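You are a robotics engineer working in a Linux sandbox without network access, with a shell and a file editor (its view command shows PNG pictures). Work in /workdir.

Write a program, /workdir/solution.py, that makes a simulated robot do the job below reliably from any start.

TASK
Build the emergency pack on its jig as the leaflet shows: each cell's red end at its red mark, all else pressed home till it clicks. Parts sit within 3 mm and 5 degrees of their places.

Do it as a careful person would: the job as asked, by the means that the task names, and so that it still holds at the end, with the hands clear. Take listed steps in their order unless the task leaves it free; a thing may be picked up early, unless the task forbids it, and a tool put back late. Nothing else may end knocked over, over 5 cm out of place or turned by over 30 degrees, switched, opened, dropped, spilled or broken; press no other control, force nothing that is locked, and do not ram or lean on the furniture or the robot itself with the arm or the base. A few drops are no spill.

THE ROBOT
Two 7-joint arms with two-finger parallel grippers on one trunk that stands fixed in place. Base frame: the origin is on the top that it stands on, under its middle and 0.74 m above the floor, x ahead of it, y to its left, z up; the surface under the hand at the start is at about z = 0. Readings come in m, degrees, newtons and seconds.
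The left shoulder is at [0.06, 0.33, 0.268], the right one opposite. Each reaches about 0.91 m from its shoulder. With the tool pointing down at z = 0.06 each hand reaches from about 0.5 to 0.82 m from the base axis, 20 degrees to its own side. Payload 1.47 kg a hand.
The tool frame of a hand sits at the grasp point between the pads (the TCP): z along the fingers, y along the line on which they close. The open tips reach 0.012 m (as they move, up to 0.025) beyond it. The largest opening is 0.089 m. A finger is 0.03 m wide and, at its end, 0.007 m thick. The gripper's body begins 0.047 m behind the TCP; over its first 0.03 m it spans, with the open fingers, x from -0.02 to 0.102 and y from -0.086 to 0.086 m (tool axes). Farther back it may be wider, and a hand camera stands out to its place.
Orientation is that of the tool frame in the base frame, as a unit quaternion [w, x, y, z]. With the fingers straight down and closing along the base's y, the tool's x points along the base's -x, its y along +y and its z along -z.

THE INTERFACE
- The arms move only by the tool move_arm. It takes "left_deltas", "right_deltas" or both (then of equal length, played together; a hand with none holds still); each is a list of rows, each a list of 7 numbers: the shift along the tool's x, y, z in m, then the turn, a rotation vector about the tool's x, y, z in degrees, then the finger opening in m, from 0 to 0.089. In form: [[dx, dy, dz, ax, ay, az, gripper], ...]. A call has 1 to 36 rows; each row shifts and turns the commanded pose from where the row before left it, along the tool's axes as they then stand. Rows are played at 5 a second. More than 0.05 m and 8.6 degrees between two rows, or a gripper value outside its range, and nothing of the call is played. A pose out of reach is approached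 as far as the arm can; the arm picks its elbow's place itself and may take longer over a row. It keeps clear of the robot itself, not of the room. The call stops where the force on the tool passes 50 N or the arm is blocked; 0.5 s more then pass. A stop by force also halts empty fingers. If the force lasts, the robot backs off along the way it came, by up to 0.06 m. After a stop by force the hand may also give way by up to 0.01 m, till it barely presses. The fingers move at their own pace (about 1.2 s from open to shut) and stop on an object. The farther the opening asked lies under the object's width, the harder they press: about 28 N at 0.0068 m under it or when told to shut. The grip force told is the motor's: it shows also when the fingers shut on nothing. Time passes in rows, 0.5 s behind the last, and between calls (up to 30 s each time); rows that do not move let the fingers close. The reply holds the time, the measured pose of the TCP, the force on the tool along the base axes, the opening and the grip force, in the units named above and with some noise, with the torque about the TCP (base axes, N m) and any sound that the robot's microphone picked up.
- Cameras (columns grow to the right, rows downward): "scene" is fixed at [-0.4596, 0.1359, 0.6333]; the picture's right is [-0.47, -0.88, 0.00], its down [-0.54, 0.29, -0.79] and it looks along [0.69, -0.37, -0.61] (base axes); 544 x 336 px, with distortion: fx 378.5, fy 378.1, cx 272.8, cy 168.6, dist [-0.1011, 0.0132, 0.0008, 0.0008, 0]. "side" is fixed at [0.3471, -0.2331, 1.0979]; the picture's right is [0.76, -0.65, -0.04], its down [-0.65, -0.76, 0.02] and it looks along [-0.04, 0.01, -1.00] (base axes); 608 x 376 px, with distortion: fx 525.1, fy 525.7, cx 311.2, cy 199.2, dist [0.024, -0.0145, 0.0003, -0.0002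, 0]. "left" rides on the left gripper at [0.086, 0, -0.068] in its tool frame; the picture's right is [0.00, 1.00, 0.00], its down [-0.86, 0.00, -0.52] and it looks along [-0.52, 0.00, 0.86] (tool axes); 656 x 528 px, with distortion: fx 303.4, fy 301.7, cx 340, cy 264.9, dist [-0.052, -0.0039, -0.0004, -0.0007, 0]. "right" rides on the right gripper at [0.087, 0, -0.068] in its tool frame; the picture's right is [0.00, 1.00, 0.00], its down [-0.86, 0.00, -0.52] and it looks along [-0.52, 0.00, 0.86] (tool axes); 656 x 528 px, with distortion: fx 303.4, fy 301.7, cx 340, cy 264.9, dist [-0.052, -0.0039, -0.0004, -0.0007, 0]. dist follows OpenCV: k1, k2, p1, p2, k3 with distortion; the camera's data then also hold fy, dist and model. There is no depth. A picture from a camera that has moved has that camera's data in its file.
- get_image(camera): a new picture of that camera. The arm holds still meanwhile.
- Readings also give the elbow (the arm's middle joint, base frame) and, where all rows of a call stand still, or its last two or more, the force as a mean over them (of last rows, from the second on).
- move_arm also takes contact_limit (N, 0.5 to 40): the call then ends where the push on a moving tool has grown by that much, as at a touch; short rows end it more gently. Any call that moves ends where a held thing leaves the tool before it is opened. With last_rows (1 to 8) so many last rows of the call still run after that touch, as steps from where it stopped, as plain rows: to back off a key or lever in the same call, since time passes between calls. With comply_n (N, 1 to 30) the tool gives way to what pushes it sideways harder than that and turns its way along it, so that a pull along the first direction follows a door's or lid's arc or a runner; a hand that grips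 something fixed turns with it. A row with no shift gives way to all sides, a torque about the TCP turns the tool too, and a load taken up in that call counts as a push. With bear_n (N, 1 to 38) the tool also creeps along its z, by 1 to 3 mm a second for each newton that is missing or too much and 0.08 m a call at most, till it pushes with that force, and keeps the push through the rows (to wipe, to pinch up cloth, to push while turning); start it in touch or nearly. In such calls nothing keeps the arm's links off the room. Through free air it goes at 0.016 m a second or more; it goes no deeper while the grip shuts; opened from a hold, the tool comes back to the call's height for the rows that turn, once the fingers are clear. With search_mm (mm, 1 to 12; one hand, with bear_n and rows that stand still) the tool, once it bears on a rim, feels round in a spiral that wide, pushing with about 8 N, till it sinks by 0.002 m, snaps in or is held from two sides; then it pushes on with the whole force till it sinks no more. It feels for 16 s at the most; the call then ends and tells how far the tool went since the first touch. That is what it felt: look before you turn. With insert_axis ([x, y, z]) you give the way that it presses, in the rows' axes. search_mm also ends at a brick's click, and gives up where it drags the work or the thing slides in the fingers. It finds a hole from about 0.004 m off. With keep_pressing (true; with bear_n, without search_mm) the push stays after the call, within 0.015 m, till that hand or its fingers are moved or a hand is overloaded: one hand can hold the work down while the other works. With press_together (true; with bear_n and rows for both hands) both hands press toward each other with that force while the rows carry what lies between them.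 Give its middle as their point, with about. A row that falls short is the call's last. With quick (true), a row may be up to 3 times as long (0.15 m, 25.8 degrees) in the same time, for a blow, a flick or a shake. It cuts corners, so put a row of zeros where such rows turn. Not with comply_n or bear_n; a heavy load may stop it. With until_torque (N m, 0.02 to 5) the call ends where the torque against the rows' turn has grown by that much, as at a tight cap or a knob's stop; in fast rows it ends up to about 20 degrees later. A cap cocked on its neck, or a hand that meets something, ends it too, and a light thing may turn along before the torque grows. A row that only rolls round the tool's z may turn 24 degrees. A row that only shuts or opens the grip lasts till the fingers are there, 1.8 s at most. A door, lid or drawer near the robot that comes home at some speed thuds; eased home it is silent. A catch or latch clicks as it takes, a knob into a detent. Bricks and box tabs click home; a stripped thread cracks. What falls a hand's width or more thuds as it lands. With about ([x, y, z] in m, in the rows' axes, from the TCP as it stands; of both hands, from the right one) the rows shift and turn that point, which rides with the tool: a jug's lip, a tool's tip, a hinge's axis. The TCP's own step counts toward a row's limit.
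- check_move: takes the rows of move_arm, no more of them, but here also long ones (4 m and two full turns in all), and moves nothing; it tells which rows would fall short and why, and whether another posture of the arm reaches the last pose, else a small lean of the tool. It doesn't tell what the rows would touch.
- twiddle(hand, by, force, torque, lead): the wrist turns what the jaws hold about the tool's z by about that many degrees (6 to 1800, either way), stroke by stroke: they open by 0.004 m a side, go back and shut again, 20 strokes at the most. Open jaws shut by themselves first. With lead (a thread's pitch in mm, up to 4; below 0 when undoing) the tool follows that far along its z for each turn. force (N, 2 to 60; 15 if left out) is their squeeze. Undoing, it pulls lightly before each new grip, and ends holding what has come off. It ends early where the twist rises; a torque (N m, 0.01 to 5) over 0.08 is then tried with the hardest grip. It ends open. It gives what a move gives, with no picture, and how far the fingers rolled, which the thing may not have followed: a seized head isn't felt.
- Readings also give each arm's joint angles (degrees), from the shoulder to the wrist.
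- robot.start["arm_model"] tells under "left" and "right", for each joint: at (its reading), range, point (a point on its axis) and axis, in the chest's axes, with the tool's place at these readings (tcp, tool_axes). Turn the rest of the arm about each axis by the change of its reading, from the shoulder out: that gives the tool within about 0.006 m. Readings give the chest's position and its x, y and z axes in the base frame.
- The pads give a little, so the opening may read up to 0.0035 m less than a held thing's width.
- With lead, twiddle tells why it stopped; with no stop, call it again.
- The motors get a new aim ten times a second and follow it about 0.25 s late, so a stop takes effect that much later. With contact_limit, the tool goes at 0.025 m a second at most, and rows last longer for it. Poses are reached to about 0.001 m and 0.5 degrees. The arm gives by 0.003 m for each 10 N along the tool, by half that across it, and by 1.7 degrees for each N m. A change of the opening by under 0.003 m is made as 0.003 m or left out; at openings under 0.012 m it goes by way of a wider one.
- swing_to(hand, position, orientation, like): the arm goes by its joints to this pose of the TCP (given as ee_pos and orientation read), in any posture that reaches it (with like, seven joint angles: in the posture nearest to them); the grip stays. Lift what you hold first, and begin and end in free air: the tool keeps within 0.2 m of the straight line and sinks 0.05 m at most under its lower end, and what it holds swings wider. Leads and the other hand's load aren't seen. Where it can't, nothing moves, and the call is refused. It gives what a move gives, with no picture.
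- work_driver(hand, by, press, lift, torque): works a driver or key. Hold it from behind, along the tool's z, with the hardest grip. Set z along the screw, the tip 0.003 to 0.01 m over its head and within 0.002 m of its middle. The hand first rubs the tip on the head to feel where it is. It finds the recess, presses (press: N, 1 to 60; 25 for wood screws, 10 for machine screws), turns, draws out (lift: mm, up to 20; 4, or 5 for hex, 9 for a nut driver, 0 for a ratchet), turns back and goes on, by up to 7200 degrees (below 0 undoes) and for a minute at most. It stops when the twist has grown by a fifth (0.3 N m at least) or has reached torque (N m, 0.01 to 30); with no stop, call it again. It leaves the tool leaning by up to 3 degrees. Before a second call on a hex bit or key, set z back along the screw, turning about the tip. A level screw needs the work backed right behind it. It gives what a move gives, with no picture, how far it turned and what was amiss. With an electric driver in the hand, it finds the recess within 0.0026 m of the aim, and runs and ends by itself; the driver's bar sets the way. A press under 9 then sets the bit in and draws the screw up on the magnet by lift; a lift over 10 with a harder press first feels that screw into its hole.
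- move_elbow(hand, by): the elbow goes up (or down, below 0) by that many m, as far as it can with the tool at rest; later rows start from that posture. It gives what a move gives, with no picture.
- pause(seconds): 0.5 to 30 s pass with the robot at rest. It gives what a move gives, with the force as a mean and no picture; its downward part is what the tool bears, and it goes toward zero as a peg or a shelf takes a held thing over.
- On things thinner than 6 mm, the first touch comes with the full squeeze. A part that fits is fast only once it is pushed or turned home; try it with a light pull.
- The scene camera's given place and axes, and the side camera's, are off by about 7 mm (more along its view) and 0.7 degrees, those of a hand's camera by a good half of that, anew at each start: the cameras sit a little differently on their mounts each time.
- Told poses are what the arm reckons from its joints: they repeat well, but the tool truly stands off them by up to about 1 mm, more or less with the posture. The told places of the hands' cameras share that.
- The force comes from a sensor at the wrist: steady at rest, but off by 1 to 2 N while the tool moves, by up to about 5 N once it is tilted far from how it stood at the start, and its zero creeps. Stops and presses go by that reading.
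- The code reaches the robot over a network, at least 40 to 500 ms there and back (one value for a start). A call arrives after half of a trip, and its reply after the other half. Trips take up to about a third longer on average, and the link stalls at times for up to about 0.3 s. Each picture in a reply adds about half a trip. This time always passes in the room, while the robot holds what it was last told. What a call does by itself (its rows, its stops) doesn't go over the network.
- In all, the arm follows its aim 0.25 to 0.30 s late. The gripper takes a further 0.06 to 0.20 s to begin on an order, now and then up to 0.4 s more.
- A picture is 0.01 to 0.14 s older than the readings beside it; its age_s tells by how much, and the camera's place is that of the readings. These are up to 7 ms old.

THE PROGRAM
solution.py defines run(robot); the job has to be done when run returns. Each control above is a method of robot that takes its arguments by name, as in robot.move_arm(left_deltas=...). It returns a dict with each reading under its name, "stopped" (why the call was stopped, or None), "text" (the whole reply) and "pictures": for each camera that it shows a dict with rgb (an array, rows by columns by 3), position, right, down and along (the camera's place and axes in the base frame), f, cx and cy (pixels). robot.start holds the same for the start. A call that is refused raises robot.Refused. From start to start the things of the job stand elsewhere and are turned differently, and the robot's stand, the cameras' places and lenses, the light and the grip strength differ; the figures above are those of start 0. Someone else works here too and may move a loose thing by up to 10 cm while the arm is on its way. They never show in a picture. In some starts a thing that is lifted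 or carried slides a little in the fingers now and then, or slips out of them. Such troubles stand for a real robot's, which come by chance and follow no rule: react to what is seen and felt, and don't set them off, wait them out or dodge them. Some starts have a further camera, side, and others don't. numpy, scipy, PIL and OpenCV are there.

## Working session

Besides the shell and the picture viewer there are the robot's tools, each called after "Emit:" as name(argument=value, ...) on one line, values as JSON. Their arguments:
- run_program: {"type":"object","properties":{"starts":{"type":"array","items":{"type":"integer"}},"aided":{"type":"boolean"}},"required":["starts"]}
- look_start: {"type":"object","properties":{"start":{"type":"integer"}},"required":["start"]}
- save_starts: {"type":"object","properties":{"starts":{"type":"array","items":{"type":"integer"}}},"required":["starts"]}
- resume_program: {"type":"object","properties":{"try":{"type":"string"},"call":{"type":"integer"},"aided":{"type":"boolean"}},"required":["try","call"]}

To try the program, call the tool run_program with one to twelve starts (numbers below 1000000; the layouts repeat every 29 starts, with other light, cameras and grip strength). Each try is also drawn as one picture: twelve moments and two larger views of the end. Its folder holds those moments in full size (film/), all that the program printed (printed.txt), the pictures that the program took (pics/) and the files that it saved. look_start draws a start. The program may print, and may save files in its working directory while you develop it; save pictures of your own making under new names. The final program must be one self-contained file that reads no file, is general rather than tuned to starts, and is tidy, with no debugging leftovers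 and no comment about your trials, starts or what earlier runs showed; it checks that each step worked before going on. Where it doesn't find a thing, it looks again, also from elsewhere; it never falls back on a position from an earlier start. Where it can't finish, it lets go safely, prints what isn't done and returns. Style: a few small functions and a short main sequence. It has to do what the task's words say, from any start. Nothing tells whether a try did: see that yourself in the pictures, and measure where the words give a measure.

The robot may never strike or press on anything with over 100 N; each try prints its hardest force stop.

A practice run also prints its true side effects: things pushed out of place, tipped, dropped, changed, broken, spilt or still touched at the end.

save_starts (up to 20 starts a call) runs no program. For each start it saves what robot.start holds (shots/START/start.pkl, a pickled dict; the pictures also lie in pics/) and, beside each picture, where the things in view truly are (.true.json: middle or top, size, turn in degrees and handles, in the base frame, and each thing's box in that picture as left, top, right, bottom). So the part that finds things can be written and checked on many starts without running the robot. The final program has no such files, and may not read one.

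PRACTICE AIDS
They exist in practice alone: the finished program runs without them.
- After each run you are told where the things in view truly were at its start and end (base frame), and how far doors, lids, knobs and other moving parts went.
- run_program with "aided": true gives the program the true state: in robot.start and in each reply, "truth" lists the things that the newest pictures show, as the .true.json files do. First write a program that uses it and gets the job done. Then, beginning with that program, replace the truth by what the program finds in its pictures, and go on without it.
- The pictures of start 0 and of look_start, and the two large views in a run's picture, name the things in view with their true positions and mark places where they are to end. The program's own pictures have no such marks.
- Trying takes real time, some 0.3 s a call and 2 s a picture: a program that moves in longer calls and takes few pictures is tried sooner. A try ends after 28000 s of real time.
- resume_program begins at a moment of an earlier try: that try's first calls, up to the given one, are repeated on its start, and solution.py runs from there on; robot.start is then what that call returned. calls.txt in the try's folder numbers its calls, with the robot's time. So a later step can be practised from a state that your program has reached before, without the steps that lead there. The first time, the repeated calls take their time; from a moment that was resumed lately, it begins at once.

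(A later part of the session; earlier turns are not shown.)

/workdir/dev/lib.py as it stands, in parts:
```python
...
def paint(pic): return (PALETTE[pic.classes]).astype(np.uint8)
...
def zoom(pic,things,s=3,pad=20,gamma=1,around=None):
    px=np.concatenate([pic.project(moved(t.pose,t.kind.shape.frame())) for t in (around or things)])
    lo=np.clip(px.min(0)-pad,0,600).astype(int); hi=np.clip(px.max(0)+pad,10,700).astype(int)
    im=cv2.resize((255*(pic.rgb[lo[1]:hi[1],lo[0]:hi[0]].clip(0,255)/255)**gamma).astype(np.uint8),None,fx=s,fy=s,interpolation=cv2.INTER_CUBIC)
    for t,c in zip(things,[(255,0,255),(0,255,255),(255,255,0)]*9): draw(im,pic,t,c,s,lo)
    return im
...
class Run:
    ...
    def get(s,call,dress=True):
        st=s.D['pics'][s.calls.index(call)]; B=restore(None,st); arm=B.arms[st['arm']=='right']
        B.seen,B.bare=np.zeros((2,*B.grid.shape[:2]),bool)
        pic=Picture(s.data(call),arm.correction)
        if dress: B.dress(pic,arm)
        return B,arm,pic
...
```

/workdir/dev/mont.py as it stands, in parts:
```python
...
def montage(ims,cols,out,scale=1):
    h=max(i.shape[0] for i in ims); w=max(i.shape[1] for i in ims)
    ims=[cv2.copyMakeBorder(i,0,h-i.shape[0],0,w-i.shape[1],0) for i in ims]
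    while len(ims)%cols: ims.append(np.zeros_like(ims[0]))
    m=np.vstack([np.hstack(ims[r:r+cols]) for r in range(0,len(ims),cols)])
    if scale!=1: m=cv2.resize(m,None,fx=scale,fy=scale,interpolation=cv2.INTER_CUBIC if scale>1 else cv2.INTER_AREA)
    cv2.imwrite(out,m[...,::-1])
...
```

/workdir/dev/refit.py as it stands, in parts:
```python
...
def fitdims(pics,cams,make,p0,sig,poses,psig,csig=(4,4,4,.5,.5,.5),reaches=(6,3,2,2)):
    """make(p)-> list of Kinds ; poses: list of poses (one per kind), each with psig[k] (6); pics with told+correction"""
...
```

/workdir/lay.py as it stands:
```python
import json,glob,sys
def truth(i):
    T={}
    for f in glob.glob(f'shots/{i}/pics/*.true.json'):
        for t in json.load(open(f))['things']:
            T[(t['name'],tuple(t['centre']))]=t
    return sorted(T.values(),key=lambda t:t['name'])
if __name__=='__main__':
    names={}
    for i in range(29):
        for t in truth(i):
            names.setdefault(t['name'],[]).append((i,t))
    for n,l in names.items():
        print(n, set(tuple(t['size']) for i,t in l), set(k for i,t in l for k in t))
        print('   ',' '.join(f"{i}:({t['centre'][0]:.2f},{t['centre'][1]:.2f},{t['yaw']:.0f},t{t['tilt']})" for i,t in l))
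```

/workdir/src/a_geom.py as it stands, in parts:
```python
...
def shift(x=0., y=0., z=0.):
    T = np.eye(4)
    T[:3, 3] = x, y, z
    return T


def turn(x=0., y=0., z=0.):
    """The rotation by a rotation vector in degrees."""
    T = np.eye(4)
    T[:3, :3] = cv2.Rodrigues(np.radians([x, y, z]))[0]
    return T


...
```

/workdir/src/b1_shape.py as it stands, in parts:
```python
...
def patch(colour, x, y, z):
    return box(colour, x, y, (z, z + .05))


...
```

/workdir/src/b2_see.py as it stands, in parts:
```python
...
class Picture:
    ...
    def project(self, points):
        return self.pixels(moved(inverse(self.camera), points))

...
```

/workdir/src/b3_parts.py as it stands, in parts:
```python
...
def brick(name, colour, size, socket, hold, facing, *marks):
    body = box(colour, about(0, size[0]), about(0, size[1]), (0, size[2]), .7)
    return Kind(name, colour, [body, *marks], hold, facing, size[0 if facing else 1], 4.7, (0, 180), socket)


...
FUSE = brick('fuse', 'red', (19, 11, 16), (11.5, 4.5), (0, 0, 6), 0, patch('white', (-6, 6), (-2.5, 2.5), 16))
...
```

View /workdir/view/a.png

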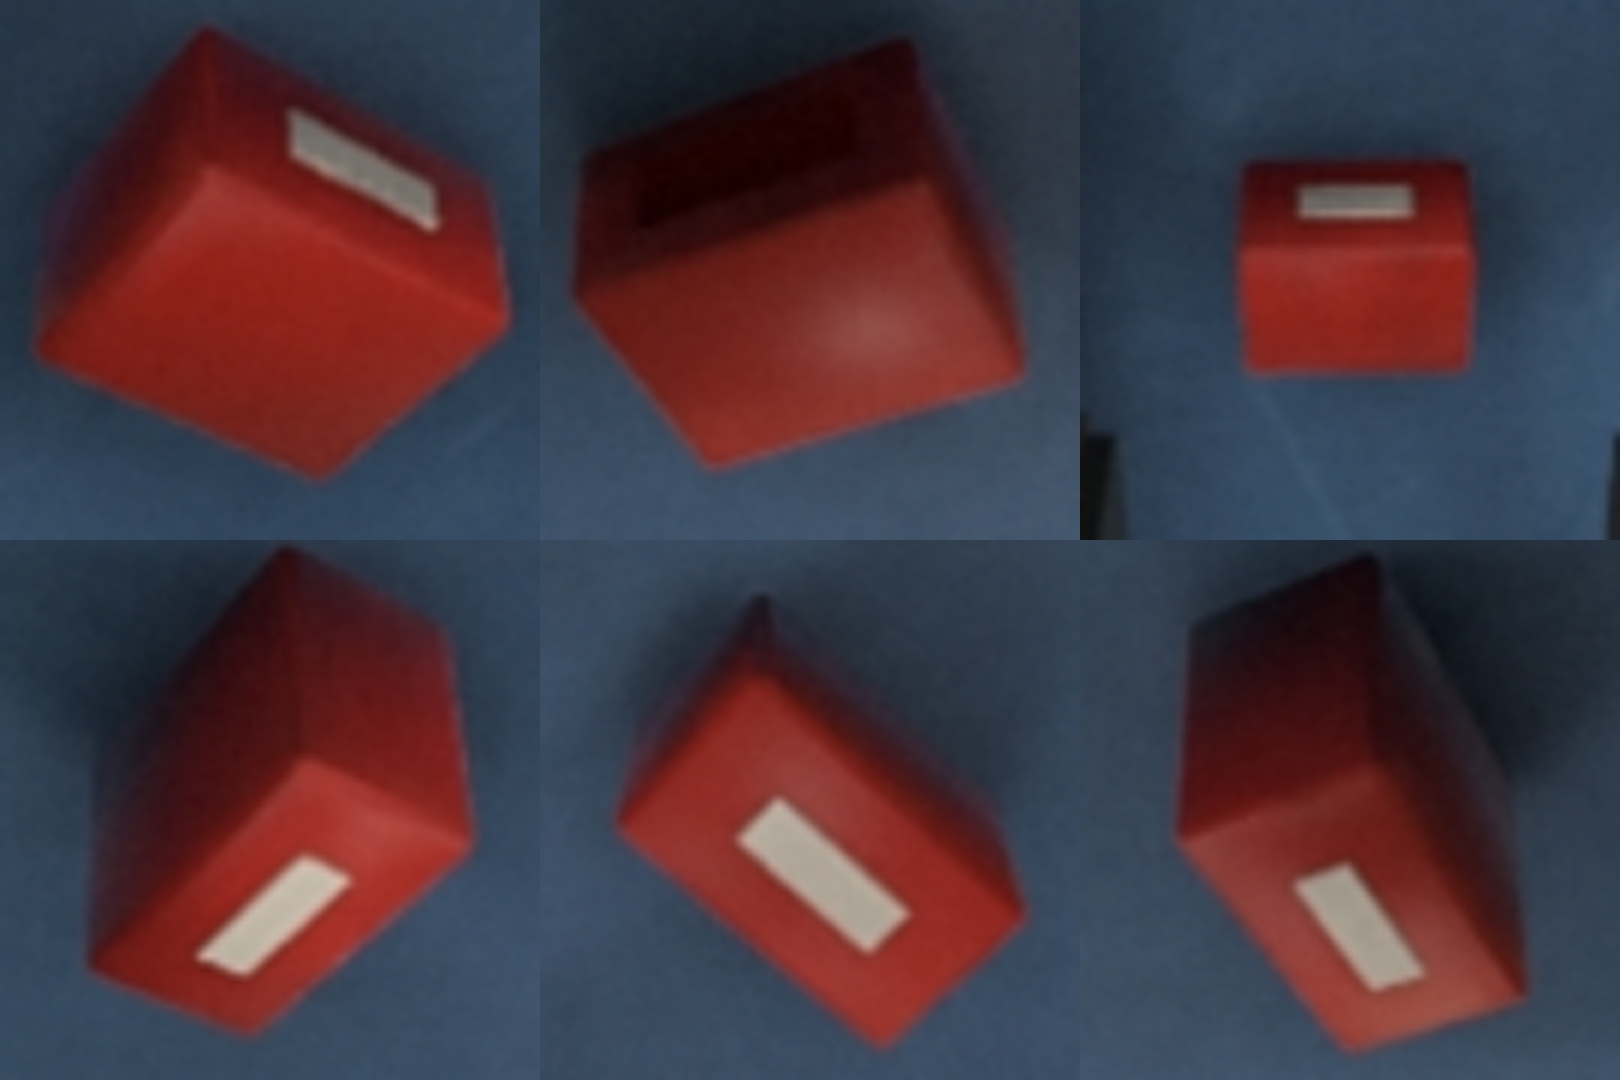

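```bash
cd /workdir; ./r <<'E'
from refit import *
np.set_printoptions(suppress=True,precision=2,linewidth=150)
R=Run(14)
def mk(p): return [brick('fuse','red',p[:3],(11.5,4.5),(0,0,6),0,patch('white',(-p[3],p[3]),(-p[4],p[4]),p[2]))]
pics=[R.get(c)[2] for c in (144,148,151)]
p,ps,cam,sup,th=fitdims(pics,[0,1,2],mk,[19,11,16,5,1.5],[1]*5,[shift(.622,.444)@turn(z=6)],[(2,2,0,0,0,3)],csig=(.7,.7,.7,.1,.1,.1),reaches=(10,6,3,2))
print(p,ps,sup); print(cam)
ims=[zoom(pic,th,6) for pic in pics]
pics=[R.get(c)[2] for c in (118,122,127)]
b=R.get(127)[0]; t=[t for t in b.loose if t.kind is FUSE][0]
p,ps,cam,sup,th=fitdims(pics,[0,1,2],mk,[19,11,16,5,1.5],[1]*5,[t.pose],[(2,0,2,0,3,0)],csig=(.7,.7,.7,.1,.1,.1),reaches=(10,6,3,2))
print(p,ps,sup); print(cam)
ims+=[zoom(pic,th,6) for pic in pics]
ims+=[paint(R.get(c)[2])[int(y)-50:int(y)+50,int(x)-50:int(x)+50].repeat(6,0).repeat(6,1) for c in (144,148,151) for x,y in [R.get(c)[2].project(np.array((.622,.444,.008)))]]
montage(ims,3,'view/a.png',.8)
E
python3 - <<'E'
import lay
for t in lay.truth(15): print(t)
E
```

```text
[18.84 10.9  16.03  4.53  1.52] [[-0.45 -0.3   0.    0.    0.   -0.16]] 0.7445763645185326
[[ 0.25  0.24  0.45 -0.01  0.01 -0.  ]
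 [ 0.17 -0.   -0.32  0.    0.01  0.01]
 [ 0.29  0.21 -0.02 -0.01  0.01  0.  ]]
[18.84 11.04 15.99  4.55  1.74] [[0.2  0.   0.16 0.   0.13 0.  ]] 0.9253442995117312
[[ 0.18  0.08  0.06  0.    0.01  0.01]
 [ 0.43 -0.02  0.08  0.    0.02  0.  ]
 [ 0.19  0.35  0.04 -0.02  0.01 -0.01]]
{'name': 'blue relay', 'centre': [0.439, 0.502, 0.009], 'size': [0.017, 0.016, 0.017], 'yaw': 10.0, 'tilt': 0, 'foot_top_z': [0.0, 0.017], 'box': [567, 213, 588, 230]}
{'name': 'charger board', 'centre': [0.416, 0.363, 0.01], 'size': [0.106, 0.044, 0.019], 'yaw': -123.0, 'tilt': 0, 'foot_top_z': [0.0, 0.019], 'box': [450, 171, 525, 234]}
{'name': 'cord grip', 'centre': [0.475, 0.203, 0.006], 'size': [0.012, 0.018, 0.017], 'yaw': 65.0, 'tilt': 90, 'foot_top_z': [0.0, 0.012], 'box': [366, 235, 382, 251]}
{'name': 'cord grip', 'centre': [0.491, 0.284, 0.006], 'size': [0.012, 0.018, 0.017], 'yaw': -13.0, 'tilt': 90, 'foot_top_z': [0.0, 0.012], 'box': [419, 245, 434, 261]}
{'name': 'emergency pack leaflet', 'centre': [0.622, 0.142, 0.133], 'size': [0.42, 0.193, 0.265], 'yaw': -95.0, 'tilt': 0, 'foot_top_z': [0.0, 0.265], 'box': [175, 263, 513, 506]}
{'name': 'green charge lens', 'centre': [0.488, 0.103, 0.007], 'size': [0.016, 0.016, 0.014], 'yaw': -65.0, 'tilt': 0, 'foot_top_z': [0.0, 0.014], 'box': [301, 246, 313, 258]}
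{'name': 'green lamp terminal', 'centre': [0.322, 0.422, 0.007], 'size': [0.013, 0.016, 0.016], 'yaw': -143.0, 'tilt': 90, 'foot_top_z': [0.0, 0.013], 'box': [539, 126, 561, 147]}
{'name': 'grey terminal cover', 'centre': [0.383, -0.341, 0.015], 'size': [0.06, 0.058, 0.03], 'yaw': -139.0, 'tilt': 0, 'foot_top_z': [0.0, 0.03], 'box': [-34, 160, 31, 225]}
{'name': 'long pack lid', 'centre': [0.425, -0.186, 0.015], 'size': [0.192, 0.058, 0.03], 'yaw': -76.0, 'tilt': 0, 'foot_top_z': [0.0, 0.03], 'box': [33, 177, 175, 254]}
{'name': 'orange mains terminal', 'centre': [0.439, 0.545, 0.007], 'size': [0.013, 0.019, 0.016], 'yaw': -109.0, 'tilt': 90, 'foot_top_z': [0.0, 0.013], 'box': [592, 213, 614, 230]}
{'name': 'red fuse', 'centre': [0.439, 0.063, 0.006], 'size': [0.019, 0.011, 0.016], 'yaw': 175.0, 'tilt': 90, 'foot_top_z': [0.0, 0.011], 'box': [270, 214, 283, 230]}
{'name': 'red test button', 'centre': [0.174, 0.003, 0.007], 'size': [0.016, 0.016, 0.014], 'yaw': -29.0, 'tilt': 0, 'foot_top_z': [0.0, 0.014], 'box': [185, -20, 205, 1]}
{'name': 'white pack case', 'centre': [0.228, 0.219, 0.008], 'size': [0.284, 0.058, 0.016], 'yaw': 64.0, 'tilt': 0, 'foot_top_z': [0.0, 0.016], 'box': [276, -44, 509, 125]}
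{'name': 'yellow cell', 'centre': [0.237, -0.09, 0.015], 'size': [0.023, 0.043, 0.023], 'yaw': -95.0, 'tilt': 9, 'foot_top_z': [0.002, 0.029], 'box': [105, 37, 141, 84]}
{'name': 'yellow cell', 'centre': [0.232, -0.138, 0.015], 'size': [0.023, 0.043, 0.023], 'yaw': -95.0, 'tilt': 9, 'foot_top_z': [0.002, 0.029], 'box': [64, 36, 103, 84]}
{'name': 'yellow cell', 'centre': [0.228, -0.186, 0.015], 'size': [0.023, 0.043, 0.023], 'yaw': -95.0, 'tilt': 9, 'foot_top_z': [0.002, 0.029], 'box': [26, 36, 67, 85]}
```

View /workdir/view/a.png

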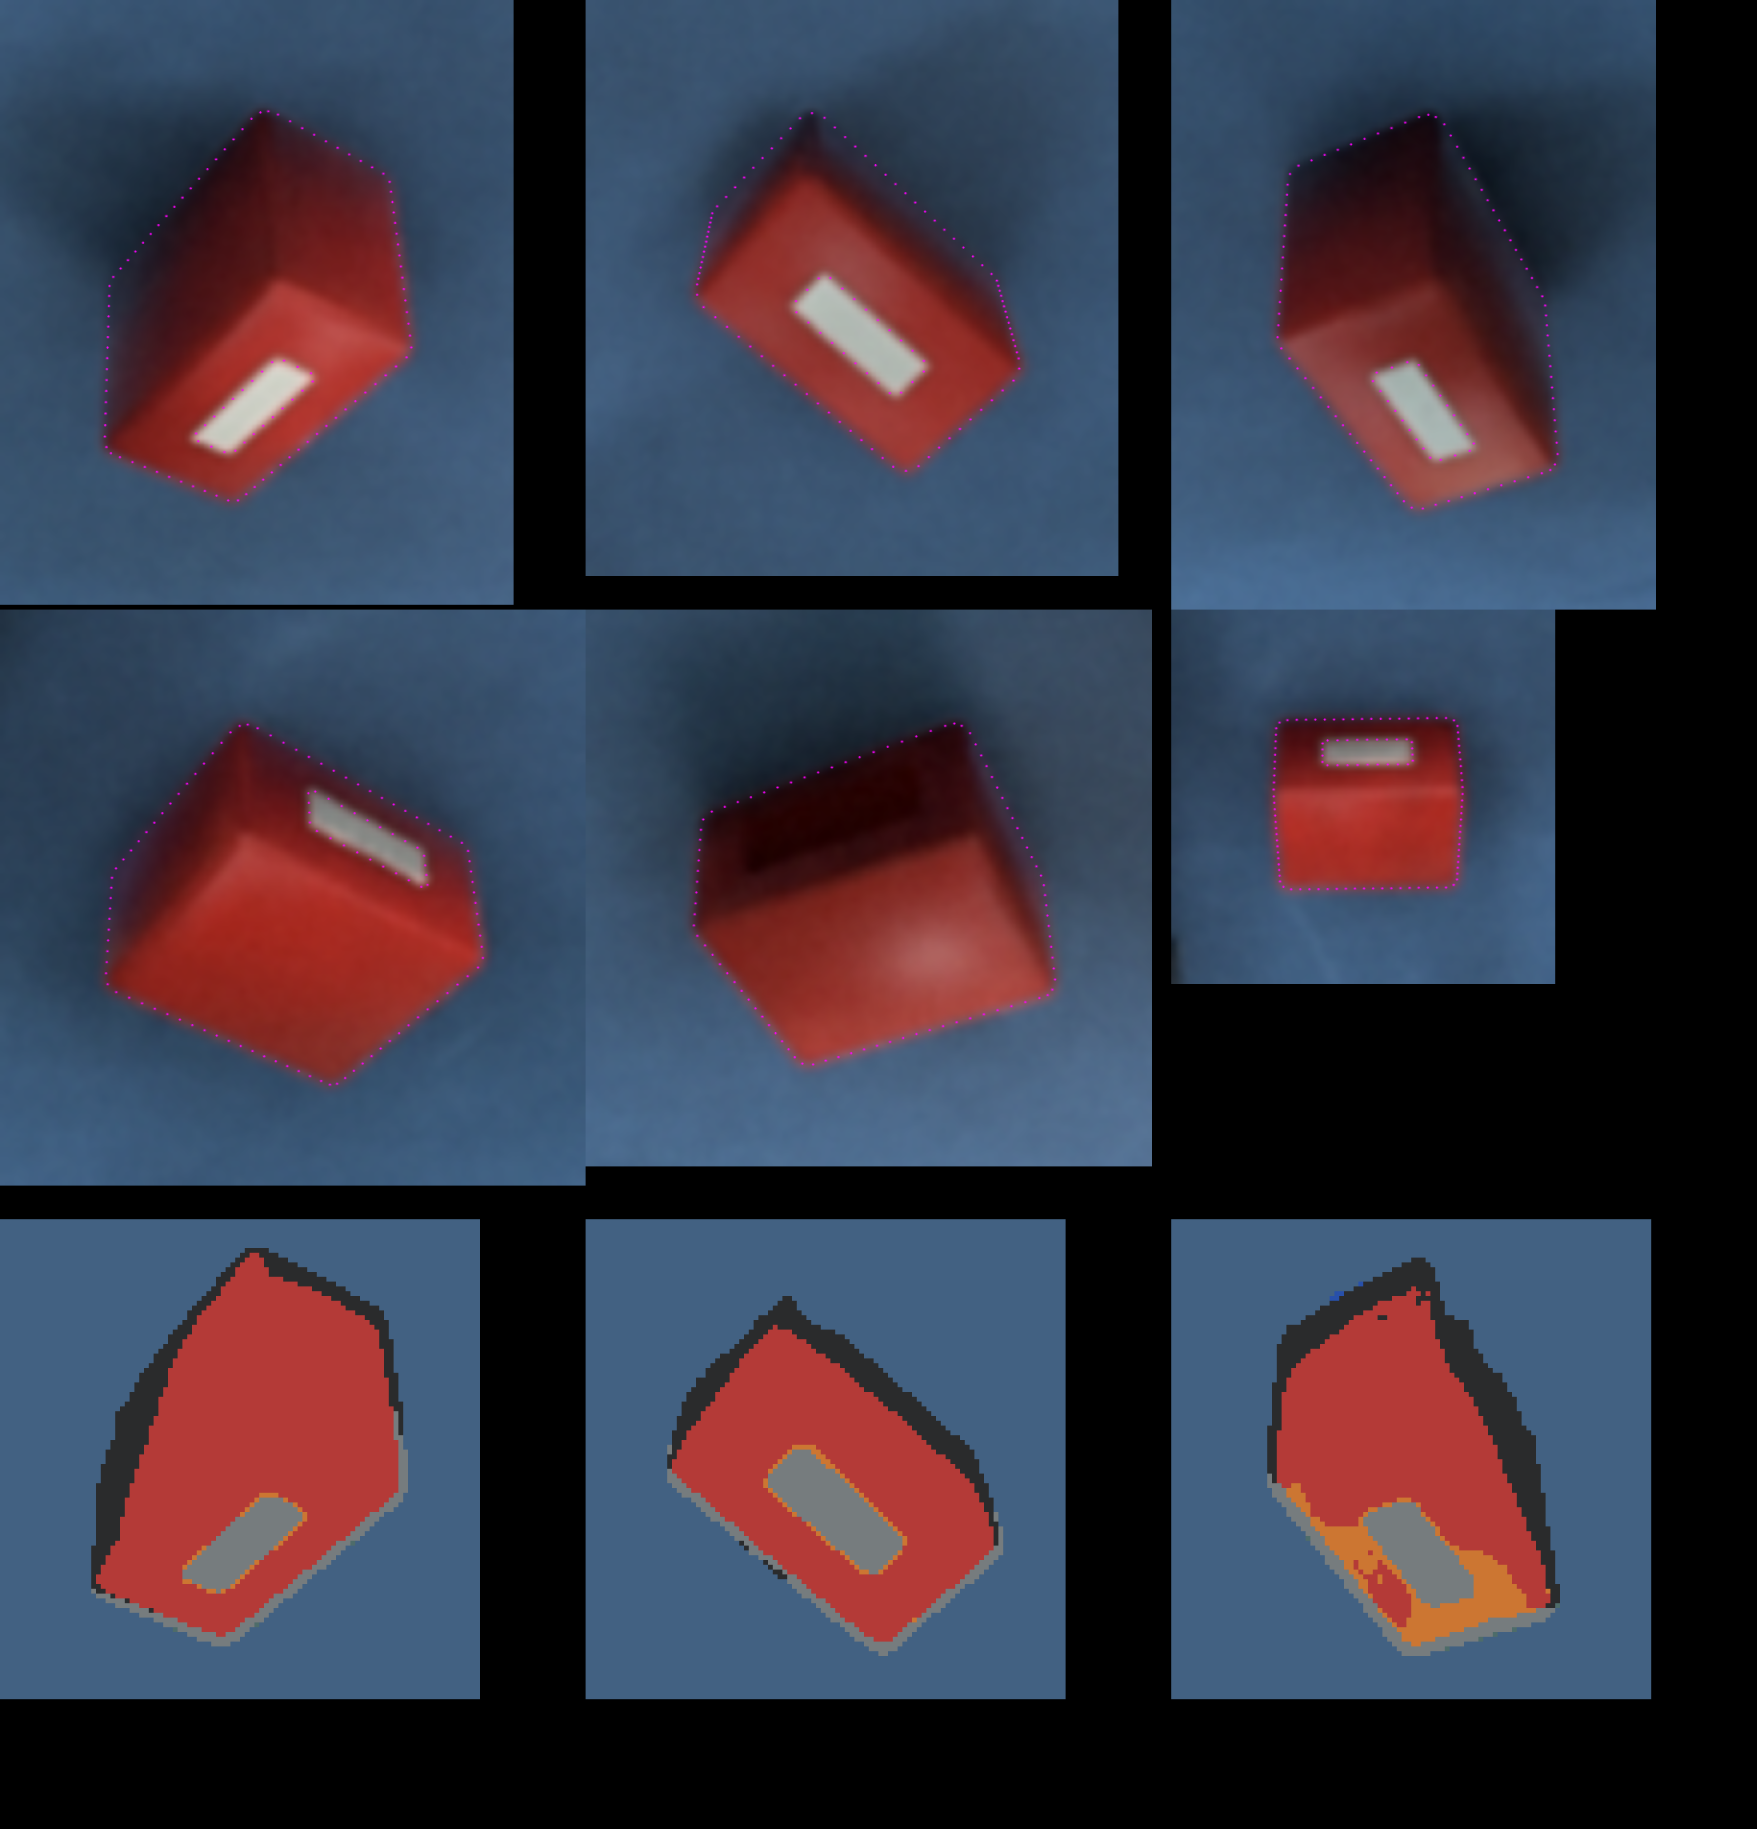

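```bash
cd /workdir; ls; ls src dev; wc -l src/*.py; cat src/a_geom.py src/b1_shape.py src/b2_see.py
```

```text
dev
lay.py
pics
r
runs
shots
solution.py
src
start0
view
dev:
base.py
build.py
cam.py
dims.py
explore.py
explore2.py
hooks.py
kin.py
lib.py
m1.pkl
m1.py
m2.py
m3.py
mont.py
nolog.py
plantest.py
refit.py
truth25.py

src:
a_geom.py
b1_shape.py
b2_see.py
b3_parts.py
b4_find.py
c_kin.py
d_arm.py
e_bench.py
f_plan.py
g_work.py
   80 src/a_geom.py
  103 src/b1_shape.py
  199 src/b2_see.py
  120 src/b3_parts.py
  135 src/b4_find.py
  138 src/c_kin.py
  181 src/d_arm.py
  278 src/e_bench.py
  117 src/f_plan.py
  158 src/g_work.py
 1509 total
"""Builds the emergency pack on its jig, in the order of the leaflet.

Every part is found and measured with the hand cameras against a model of its shape. A part that lies
on its side or out of good reach is first stood up or moved to a free spot. It is then taken from
above, lined up with its seat in one picture, pressed till it clicks and looked at once more.
Poses are 4 x 4 matrices in the base frame, in metres; the shapes of the parts are in millimetres.
"""
import collections
import contextlib
import functools
import itertools

import cv2
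import numpy as np
from scipy.spatial import ConvexHull
from scipy.spatial.transform import Rotation

MM = 1e-3


class Trouble(Exception):
    """A step did not work out."""


# ---------------------------------------------------------------- poses

def shift(x=0., y=0., z=0.):
    T = np.eye(4)
    T[:3, 3] = x, y, z
    return T


def turn(x=0., y=0., z=0.):
    """The rotation by a rotation vector in degrees."""
    T = np.eye(4)
    T[:3, :3] = cv2.Rodrigues(np.radians([x, y, z]))[0]
    return T


def inverse(T):
    return np.linalg.inv(T)


def moved(T, points):
    return np.asarray(points) @ T[:3, :3].T + T[:3, 3]


def rotation_vector(T):
    return Rotation.from_matrix(T[:3, :3]).as_rotvec(degrees=True)


def gap(A, B):
    """How far two poses are apart: metres and degrees."""
    D = inverse(A) @ B
    return np.linalg.norm(D[:3, 3]), np.linalg.norm(rotation_vector(D))


def heading(v):
    return np.degrees(np.arctan2(v[1], v[0]))


def down(yaw=0., pitch=0.):
    """The tool pointing down, its camera facing along yaw; pitch swings the fingers that way."""
    return turn(z=yaw) @ turn(y=180 - pitch)


def raised(T, height):
    return shift(z=height) @ T


def spun(T, point, x=0., y=0., yaw=0.):
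    """A pose turned about the upright through a point, and shifted along the bench."""
    return shift(point[0] + x, point[1] + y) @ turn(z=yaw) @ shift(-point[0], -point[1]) @ T


def nudge(x):
    """A small change of pose: millimetres and degrees."""
    return shift(*np.multiply(x[:3], MM)) @ turn(*x[3:6])


# ---------------------------------------------------------------- shapes

COLOURS = {'bench': (66, 97, 130), 'white': (205, 207, 203), 'grey': (118, 124, 126), 'black': (42, 43, 44),
           'red': (180, 58, 55), 'orange': (204, 118, 50), 'yellow': (200, 178, 62), 'green': (54, 139, 75),
           'lime': (105, 181, 88), 'olive': (55, 97, 64), 'blue': (40, 80, 170), 'wall': (78, 108, 106),
           'hidden': (1, 1, 1)}
CODE = {name: code for code, name in enumerate(COLOURS)}


def box(colour, x, y, z, bevel=0.):
    """A box between these limits, its edges bevelled."""
    corners = np.array(list(itertools.product(x, y, z)), float)
    inward = -bevel * np.sign(corners - corners.mean(0))
    return colour, np.concatenate([corners + inward * (1 - axis) for axis in np.eye(3)])


def drum(colour, x, y, *profile):
    """A round piece about an upright axis, from its (radius, height) pairs."""
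    angles = np.arange(24) * np.pi / 12
    return colour, np.array([(x + r * np.cos(a), y + r * np.sin(a), z) for r, z in profile for a in angles])


def patch(colour, x, y, z):
    return box(colour, x, y, (z, z + .05))


def spot(colour, x, y, radius, z):
    return drum(colour, x, y, (radius, z), (radius, z + .05))


def about(middle, size):
    return middle - size / 2, middle + size / 2


def crosses(eye, rays, low, high):
    """Which rays pass through the box between two corners."""
    with np.errstate(divide='ignore', invalid='ignore'):
        a, b = (low - eye) / rays, (high - eye) / rays
    return np.maximum(np.minimum(a, b).max(-1), 0) < np.maximum(a, b).min(-1)


class Shape:
    """A thing made of coloured convex pieces."""

    def __init__(self, *pieces):
        self.hulls = [ConvexHull(vertices * MM) for _, vertices in pieces]
        self.planes = [np.unique(hull.equations.round(7), axis=0) for hull in self.hulls]
        self.colours = np.array([CODE[colour] for colour, _ in pieces])
        self.corners = np.concatenate([hull.points for hull in self.hulls])
        self.low, self.high = self.corners.min(0), self.corners.max(0)
        self.middle, self.size = (self.low + self.high) / 2, self.high - self.low

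    def hit(self, pose, rays):
        """The depth and the piece that rays from the origin meet first; the shape is at pose."""
        eye, rays = inverse(pose)[:3, 3], rays @ pose[:3, :3]
        depth, piece = np.full(len(rays), np.inf), np.full(len(rays), -1)
        near = np.flatnonzero(crosses(eye, rays, self.low, self.high))
        with np.errstate(divide='ignore', invalid='ignore'):
            for index, planes in enumerate(self.planes if len(near) else []):
                slope = planes[:, :3] @ rays[near].T
                t = -(planes[:, :3] @ eye + planes[:, 3])[:, None] / slope
                enter, leave = np.where(slope < 0, t, 0).max(0), np.where(slope >= 0, t, np.inf).min(0)
                first = (enter < leave) & (enter > 0) & (enter < depth[near])
                depth[near[first]], piece[near[first]] = enter[first], index
        return depth, piece

    def edges(self):
        """Samples along all edges: their piece, place and direction, and the two faces that meet there."""
        samples = []
        for owner, hull in enumerate(self.hulls):
            for a, (corners, neighbours) in enumerate(zip(hull.simplices, hull.neighbors)):
                for k, b in enumerate(neighbours):
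                    if a < b and hull.equations[a, :3] @ hull.equations[b, :3] < .9999:
                        p, q = hull.points[np.delete(corners, k)]
                        length = np.linalg.norm(q - p)
                        count = int(min(length / MM + .6, 14 + length / MM / 4))
                        samples += [(owner, *(p + (q - p) * (n + .5) / count), *(q - p) / length,
                                     *hull.equations[[a, b]].ravel()) for n in range(count)]
        samples = np.array(samples)
        return samples[:, 0].astype(int), samples[:, 1:4], samples[:, 4:7], samples[:, 7:].reshape(-1, 2, 4)

    def skin(self):
        """Samples of the surface: their place, their outward direction times their area, and their colour."""
        scatter = self.middle + self.size * np.random.default_rng(0).uniform(-.48, .48, (1500, 3))
        samples = []
        for way in np.r_[np.eye(3), -np.eye(3)]:
            eye = self.middle + 20 * way
            depth, piece = self.hit(shift(*-eye), scatter - eye)
            for colour in np.unique(self.colours[piece[piece >= 0]]):
                found = np.flatnonzero((piece >= 0) & (self.colours[piece] == colour))
                area = len(found) / len(found[:20]) / abs(way @ self.size)
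                samples += [(*(eye + depth[i] * (scatter[i] - eye)), *way * area, colour) for i in found[:20]]
        samples = np.array(samples)
        return samples[:, :3], samples[:, 3:6], samples[:, 6].astype(int)

    def frame(self, margin=0., count=5):
        """Points along the edges of the box around the shape."""
        grid = np.array(list(itertools.product(np.linspace(-1, 1, count), repeat=3)))
        return self.middle + grid[(abs(grid) == 1).sum(1) > 1] * (self.size / 2 + margin)


# ---------------------------------------------------------------- pictures

PALETTE = np.array(list(COLOURS.values()), np.float32)
FAMILY = np.array([CODE[{'white': 'grey', 'lime': 'green', 'olive': 'green'}.get(name, name)] for name in COLOURS])


def chroma(rgb):
    return (rgb + .3) / (rgb.sum(-1, keepdims=True) + .9)


def balance(rgb):
    """A picture smoothed a little, with the blue of the bench brought to its known shade."""
    hue, saturation, value = cv2.split(cv2.cvtColor(rgb, cv2.COLOR_RGB2HSV))
    mat = rgb[(hue > 97) & (hue < 116) & (saturation > 80) & (value > 35)]
    gain = PALETTE[CODE['bench']] / np.median(mat, 0) if len(mat) > 2000 else 1
    return cv2.GaussianBlur((rgb * gain).astype(np.float32), (0, 0), .6)


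def classify(rgb):
    """The code of the nearest known colour for each pixel."""
    codes = np.array([CODE[name] for name in COLOURS if name not in ('white', 'black', 'blue', 'hidden')], np.uint8)
    shares, known, light = chroma(rgb), chroma(PALETTE[codes]), rgb.mean(2)
    classes = codes[(shares @ known.T - (known ** 2).sum(1) / 2).argmax(2)]
    classes[(classes == CODE['bench']) & (shares[..., 2] - shares[..., 1] > .16)] = CODE['blue']
    dull = (classes == CODE['grey']) | (classes == CODE['wall'])
    classes[(light < 18) | dull & (light < 78)] = CODE['black']
    return classes


class Picture:
    """A picture with its camera. scene lists the known things in view; those in riders move with the camera."""

    def __init__(self, data, correction=np.eye(4)):
        self.rgb, self.told, self.scene, self.riders = balance(data['rgb']), shift(*data['position']), [], {}
        self.told[:3, :3] = Rotation.from_matrix(np.transpose([data['right'], data['down'], data['along']])).as_matrix()
        self.camera = self.told @ correction
        self.focal = np.array([data['f'], data.get('fy', data['f'])])
        self.centre = np.array([data['cx'], data['cy']])
        self.lens = np.array(data.get('dist', [0] * 5), float)
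        self.classes = classify(self.rgb)

    @property
    def eye(self):
        return self.camera[:3, 3]

    def pixels(self, local):
        """Where points given in the camera's frame show."""
        x, y = np.moveaxis(local[..., :2] / np.maximum(local[..., 2:], 1e-3), -1, 0)
        k1, k2, p1, p2, k3 = self.lens
        r2 = np.minimum(x * x + y * y, 3)
        k = 1 + r2 * (k1 + r2 * (k2 + r2 * k3))
        bent = [x * k + 2 * p1 * x * y + p2 * (r2 + 2 * x * x), y * k + p1 * (r2 + 2 * y * y) + 2 * p2 * x * y]
        return np.stack(bent, -1) * self.focal + self.centre

    def project(self, points):
        return self.pixels(moved(inverse(self.camera), points))

    def rays(self, pixels):
        """The directions of pixels in the camera's frame."""
        flat = (np.reshape(pixels, (-1, 1, 2)) - self.centre) / self.focal
        flat = cv2.undistortPointsIter(flat, np.eye(3), self.lens, None, None, (cv2.TERM_CRITERIA_COUNT, 12, 0))
        return np.c_[flat[:, 0], np.ones(len(flat))]

    def ground(self, pixels, height):
        """The points at this height that show at the pixels."""
        rays = self.rays(pixels) @ self.camera[:3, :3].T
        return self.eye + rays * ((height - self.eye[2]) / np.minimum(rays[:, 2:], -1e-3))

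    def inside(self, pixels, border=4):
        return ((pixels > border) & (pixels < np.subtract(self.rgb.shape[1::-1], border + 1))).all(-1)

    def colour_at(self, pixels):
        inside = self.inside(pixels, 0)
        x, y = np.moveaxis(np.where(inside[..., None], pixels + .5, 0).astype(int), -1, 0)
        return np.where(inside, self.classes[y, x], CODE['hidden'])

    def hide(self, covered):
        """Marks as hidden the pixels for whose rays (base frame) the function holds."""
        height, width = self.classes.shape
        grid = np.stack(np.meshgrid(np.arange(1.5, width, 4), np.arange(1.5, height, 4)), -1)
        rays = self.rays(grid) @ self.camera[:3, :3].T
        mask = covered(rays / np.linalg.norm(rays, axis=1)[:, None]).reshape(grid.shape[:2]).astype(np.uint8)
        self.classes[cv2.resize(mask, (width, height), interpolation=cv2.INTER_NEAREST) > 0] = CODE['hidden']

    def blobs(self, family):
        """The patches of a family of colours: their middles, and their areas as if they were on the bench."""
        mask = cv2.morphologyEx((FAMILY[self.classes] == family).astype(np.uint8), cv2.MORPH_OPEN, np.ones((2, 2)))
        _, _, stats, middles = cv2.connectedComponentsWithStats(mask)
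        for area, middle in zip(stats[1:, 4], middles[1:] - .5):
            if area > 12:
                sight = moved(inverse(self.camera), self.ground(middle, .01)[0])
                if np.linalg.norm(sight) < 1.6:
                    yield middle, area * sight[2] ** 3 / np.linalg.norm(sight) / self.focal.prod()

    def cast(self, pixels, thing, local):
        """For each pixel the depth, the colour and the piece of the thing (or -1) that the models show there."""
        rays = self.rays(pixels)
        depth, piece = thing.kind.shape.hit(local, rays)
        colour = np.where(piece < 0, CODE['bench'], thing.kind.shape.colours[piece])
        for other, pose in ({other: inverse(self.camera) @ other.pose for other in self.scene} | self.riders).items():
            if other is not thing:
                d, p = other.kind.shape.hit(pose, rays)
                nearer = d < depth - MM * (piece >= 0)
                depth[nearer], colour[nearer], piece[nearer] = d[nearer], other.kind.shape.colours[p[nearer]], -1
        return depth, colour, piece


def sample(image, pixels):
    pixels = pixels.astype(np.float32)
    return cv2.remap(image, pixels[..., 0], pixels[..., 1], cv2.INTER_LINEAR, borderMode=cv2.BORDER_REPLICATE)


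def outline(picture, thing, local):
    """The points of a thing that show as borders between colours, their normals and the colours on both sides."""
    owner, points, along, faces = thing.kind.shape.edges
    sides, placed = faces @ inverse(local)[:, 3], moved(local, points)
    index = np.flatnonzero(sides[:, 0] * sides[:, 1] < 0)
    index = index[picture.inside(picture.pixels(placed[index])) & (placed[index, 2] > .02)]
    if not len(index):
        return np.zeros((0, 3)), np.zeros((0, 2)), np.zeros((2, 0, 3))
    pixels = picture.pixels(placed[index])
    tangent = picture.pixels(placed[index] + along[index] @ local[:3, :3].T * MM) - pixels
    normal = tangent[:, ::-1] * (1, -1) / (np.linalg.norm(tangent, axis=1)[:, None] + 1e-9)
    found = picture.cast(np.r_[pixels - 1.5 * normal, pixels + 1.5 * normal], thing, local)
    depth, colour, piece = (np.reshape(v, (2, -1)) for v in found)
    own = piece == owner[index]
    keep = (own[0] != own[1]) & (colour[0] != colour[1]) & (colour != CODE['hidden']).all(0)
    keep &= np.where(own[0], depth[1], depth[0]) > placed[index, 2] - 2 * MM
    return points[index[keep]], normal[keep], PALETTE[colour[:, keep]]


def find_edges(picture, pixels, normals, colours, reach):
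    """How far along its normal each expected border lies in the picture, and how clear it is."""
    if not len(pixels):
        return np.zeros(0), np.zeros(0)
    steps = np.arange(-reach - 2, reach + 2.1, .5)
    lines = pixels[:, None] + steps[:, None] * normals[:, None]
    across = normals[:, None, ::-1] * (1, -1)
    profile = sum(sample(picture.rgb, lines + side * across) for side in (-1, 0, 1)) / 3
    slope = np.linalg.norm(profile[:, 2:] - profile[:, :-2], axis=2)[:, 2:-2]
    hue, light = (chroma(colours[1]) - chroma(colours[0]))[:, None], (colours[1] - colours[0]).mean(1)[:, None]
    size = np.linalg.norm(hue, axis=2)
    by_hue = ((chroma(profile[:, 6:]) - chroma(profile[:, :-6])) * hue).sum(2) / (.4 * size ** 2 + 1e-9)
    by_light = (abs(light) < 100) | ((profile[:, 6:] - profile[:, :-6]).sum(2) * light > 0)
    fitting = np.clip(np.where(size > .04, by_hue, by_light), 0, 1)[:, 1:-1]
    middle, each = slope[:, 1:-1], np.arange(len(pixels))
    score = ((middle >= slope[:, :-2]) & (middle > slope[:, 2:])) * fitting ** 2 * np.sqrt(middle)
    best = np.argmax(score * (1 - .3 * (steps[4:-4] / reach) ** 2), 1)
    before, top, after = (slope[each, best + k] for k in range(3))
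    offset = steps[4 + best] + .25 * np.clip((before - after) / np.minimum(before - 2 * top + after, -1e-6), -1, 1)
    return offset, np.clip(score[each, best] - 1.5, 0, 2) / 2


def adjust(views, place, sigma, reaches):
    """Fits parameters to the edges in pictures.

    views lists (picture, thing); place(x) gives the pose of each thing in its camera's frame; sigma says how far
    each parameter may be from 0. Returns the parameters and the share of the edges that agree with them.
    """
    x, free, support = np.zeros(len(sigma)), np.flatnonzero(sigma), 0.
    for reach in reaches:
        seen, clear = [], []
        for (picture, thing), local in zip(views, place(x)):
            points, normals, colours = outline(picture, thing, local)
            pixels = picture.pixels(moved(local, points))
            offset, weight = find_edges(picture, pixels, normals, colours, reach)
            seen.append((picture, points, normals, (pixels * normals).sum(1) + offset))
            clear.append(weight)
        clear = np.concatenate(clear)
        if len(clear) < 10:
            return x, 0.

        def misfit(x):
            return np.concatenate([(picture.pixels(moved(local, points)) * normals).sum(1) - found
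                                   for (picture, points, normals, found), local in zip(seen, place(x))])

        error = misfit(x)
        J = np.stack([(misfit(x + .01 * np.eye(len(x))[k]) - error) / .01 for k in free], 1)
        dx, prior = np.zeros(len(free)), 1 / np.array(sigma, float)[free] ** 2
        for width in np.geomspace(reach, max(.5, reach / 5), 6):
            weight = clear / (1 + ((error + J @ dx) / width) ** 2) ** 2
            dx = -np.linalg.solve((J.T * weight) @ J + np.diag(prior), (J.T * weight) @ error + prior * x[free])
        x[free] += dx
        support = np.mean((clear > .1) / (1 + (error + J @ dx) ** 4))
    return x, support


def settle(thing, pictures, reaches=(5, 3, 2), sigma=(3, 3, 0, 0, 0, 8)):
    """The pose of a thing on the bench that fits the pictures best, and how well it does."""
    around = shift(*thing.middle)

    def pose(x):
        return around @ nudge(x) @ inverse(around) @ thing.pose

    x, support = adjust([(picture, thing) for picture in pictures],
                        lambda x: [inverse(picture.camera) @ pose(x) for picture in pictures], sigma, reaches)
    return pose(x), support
```

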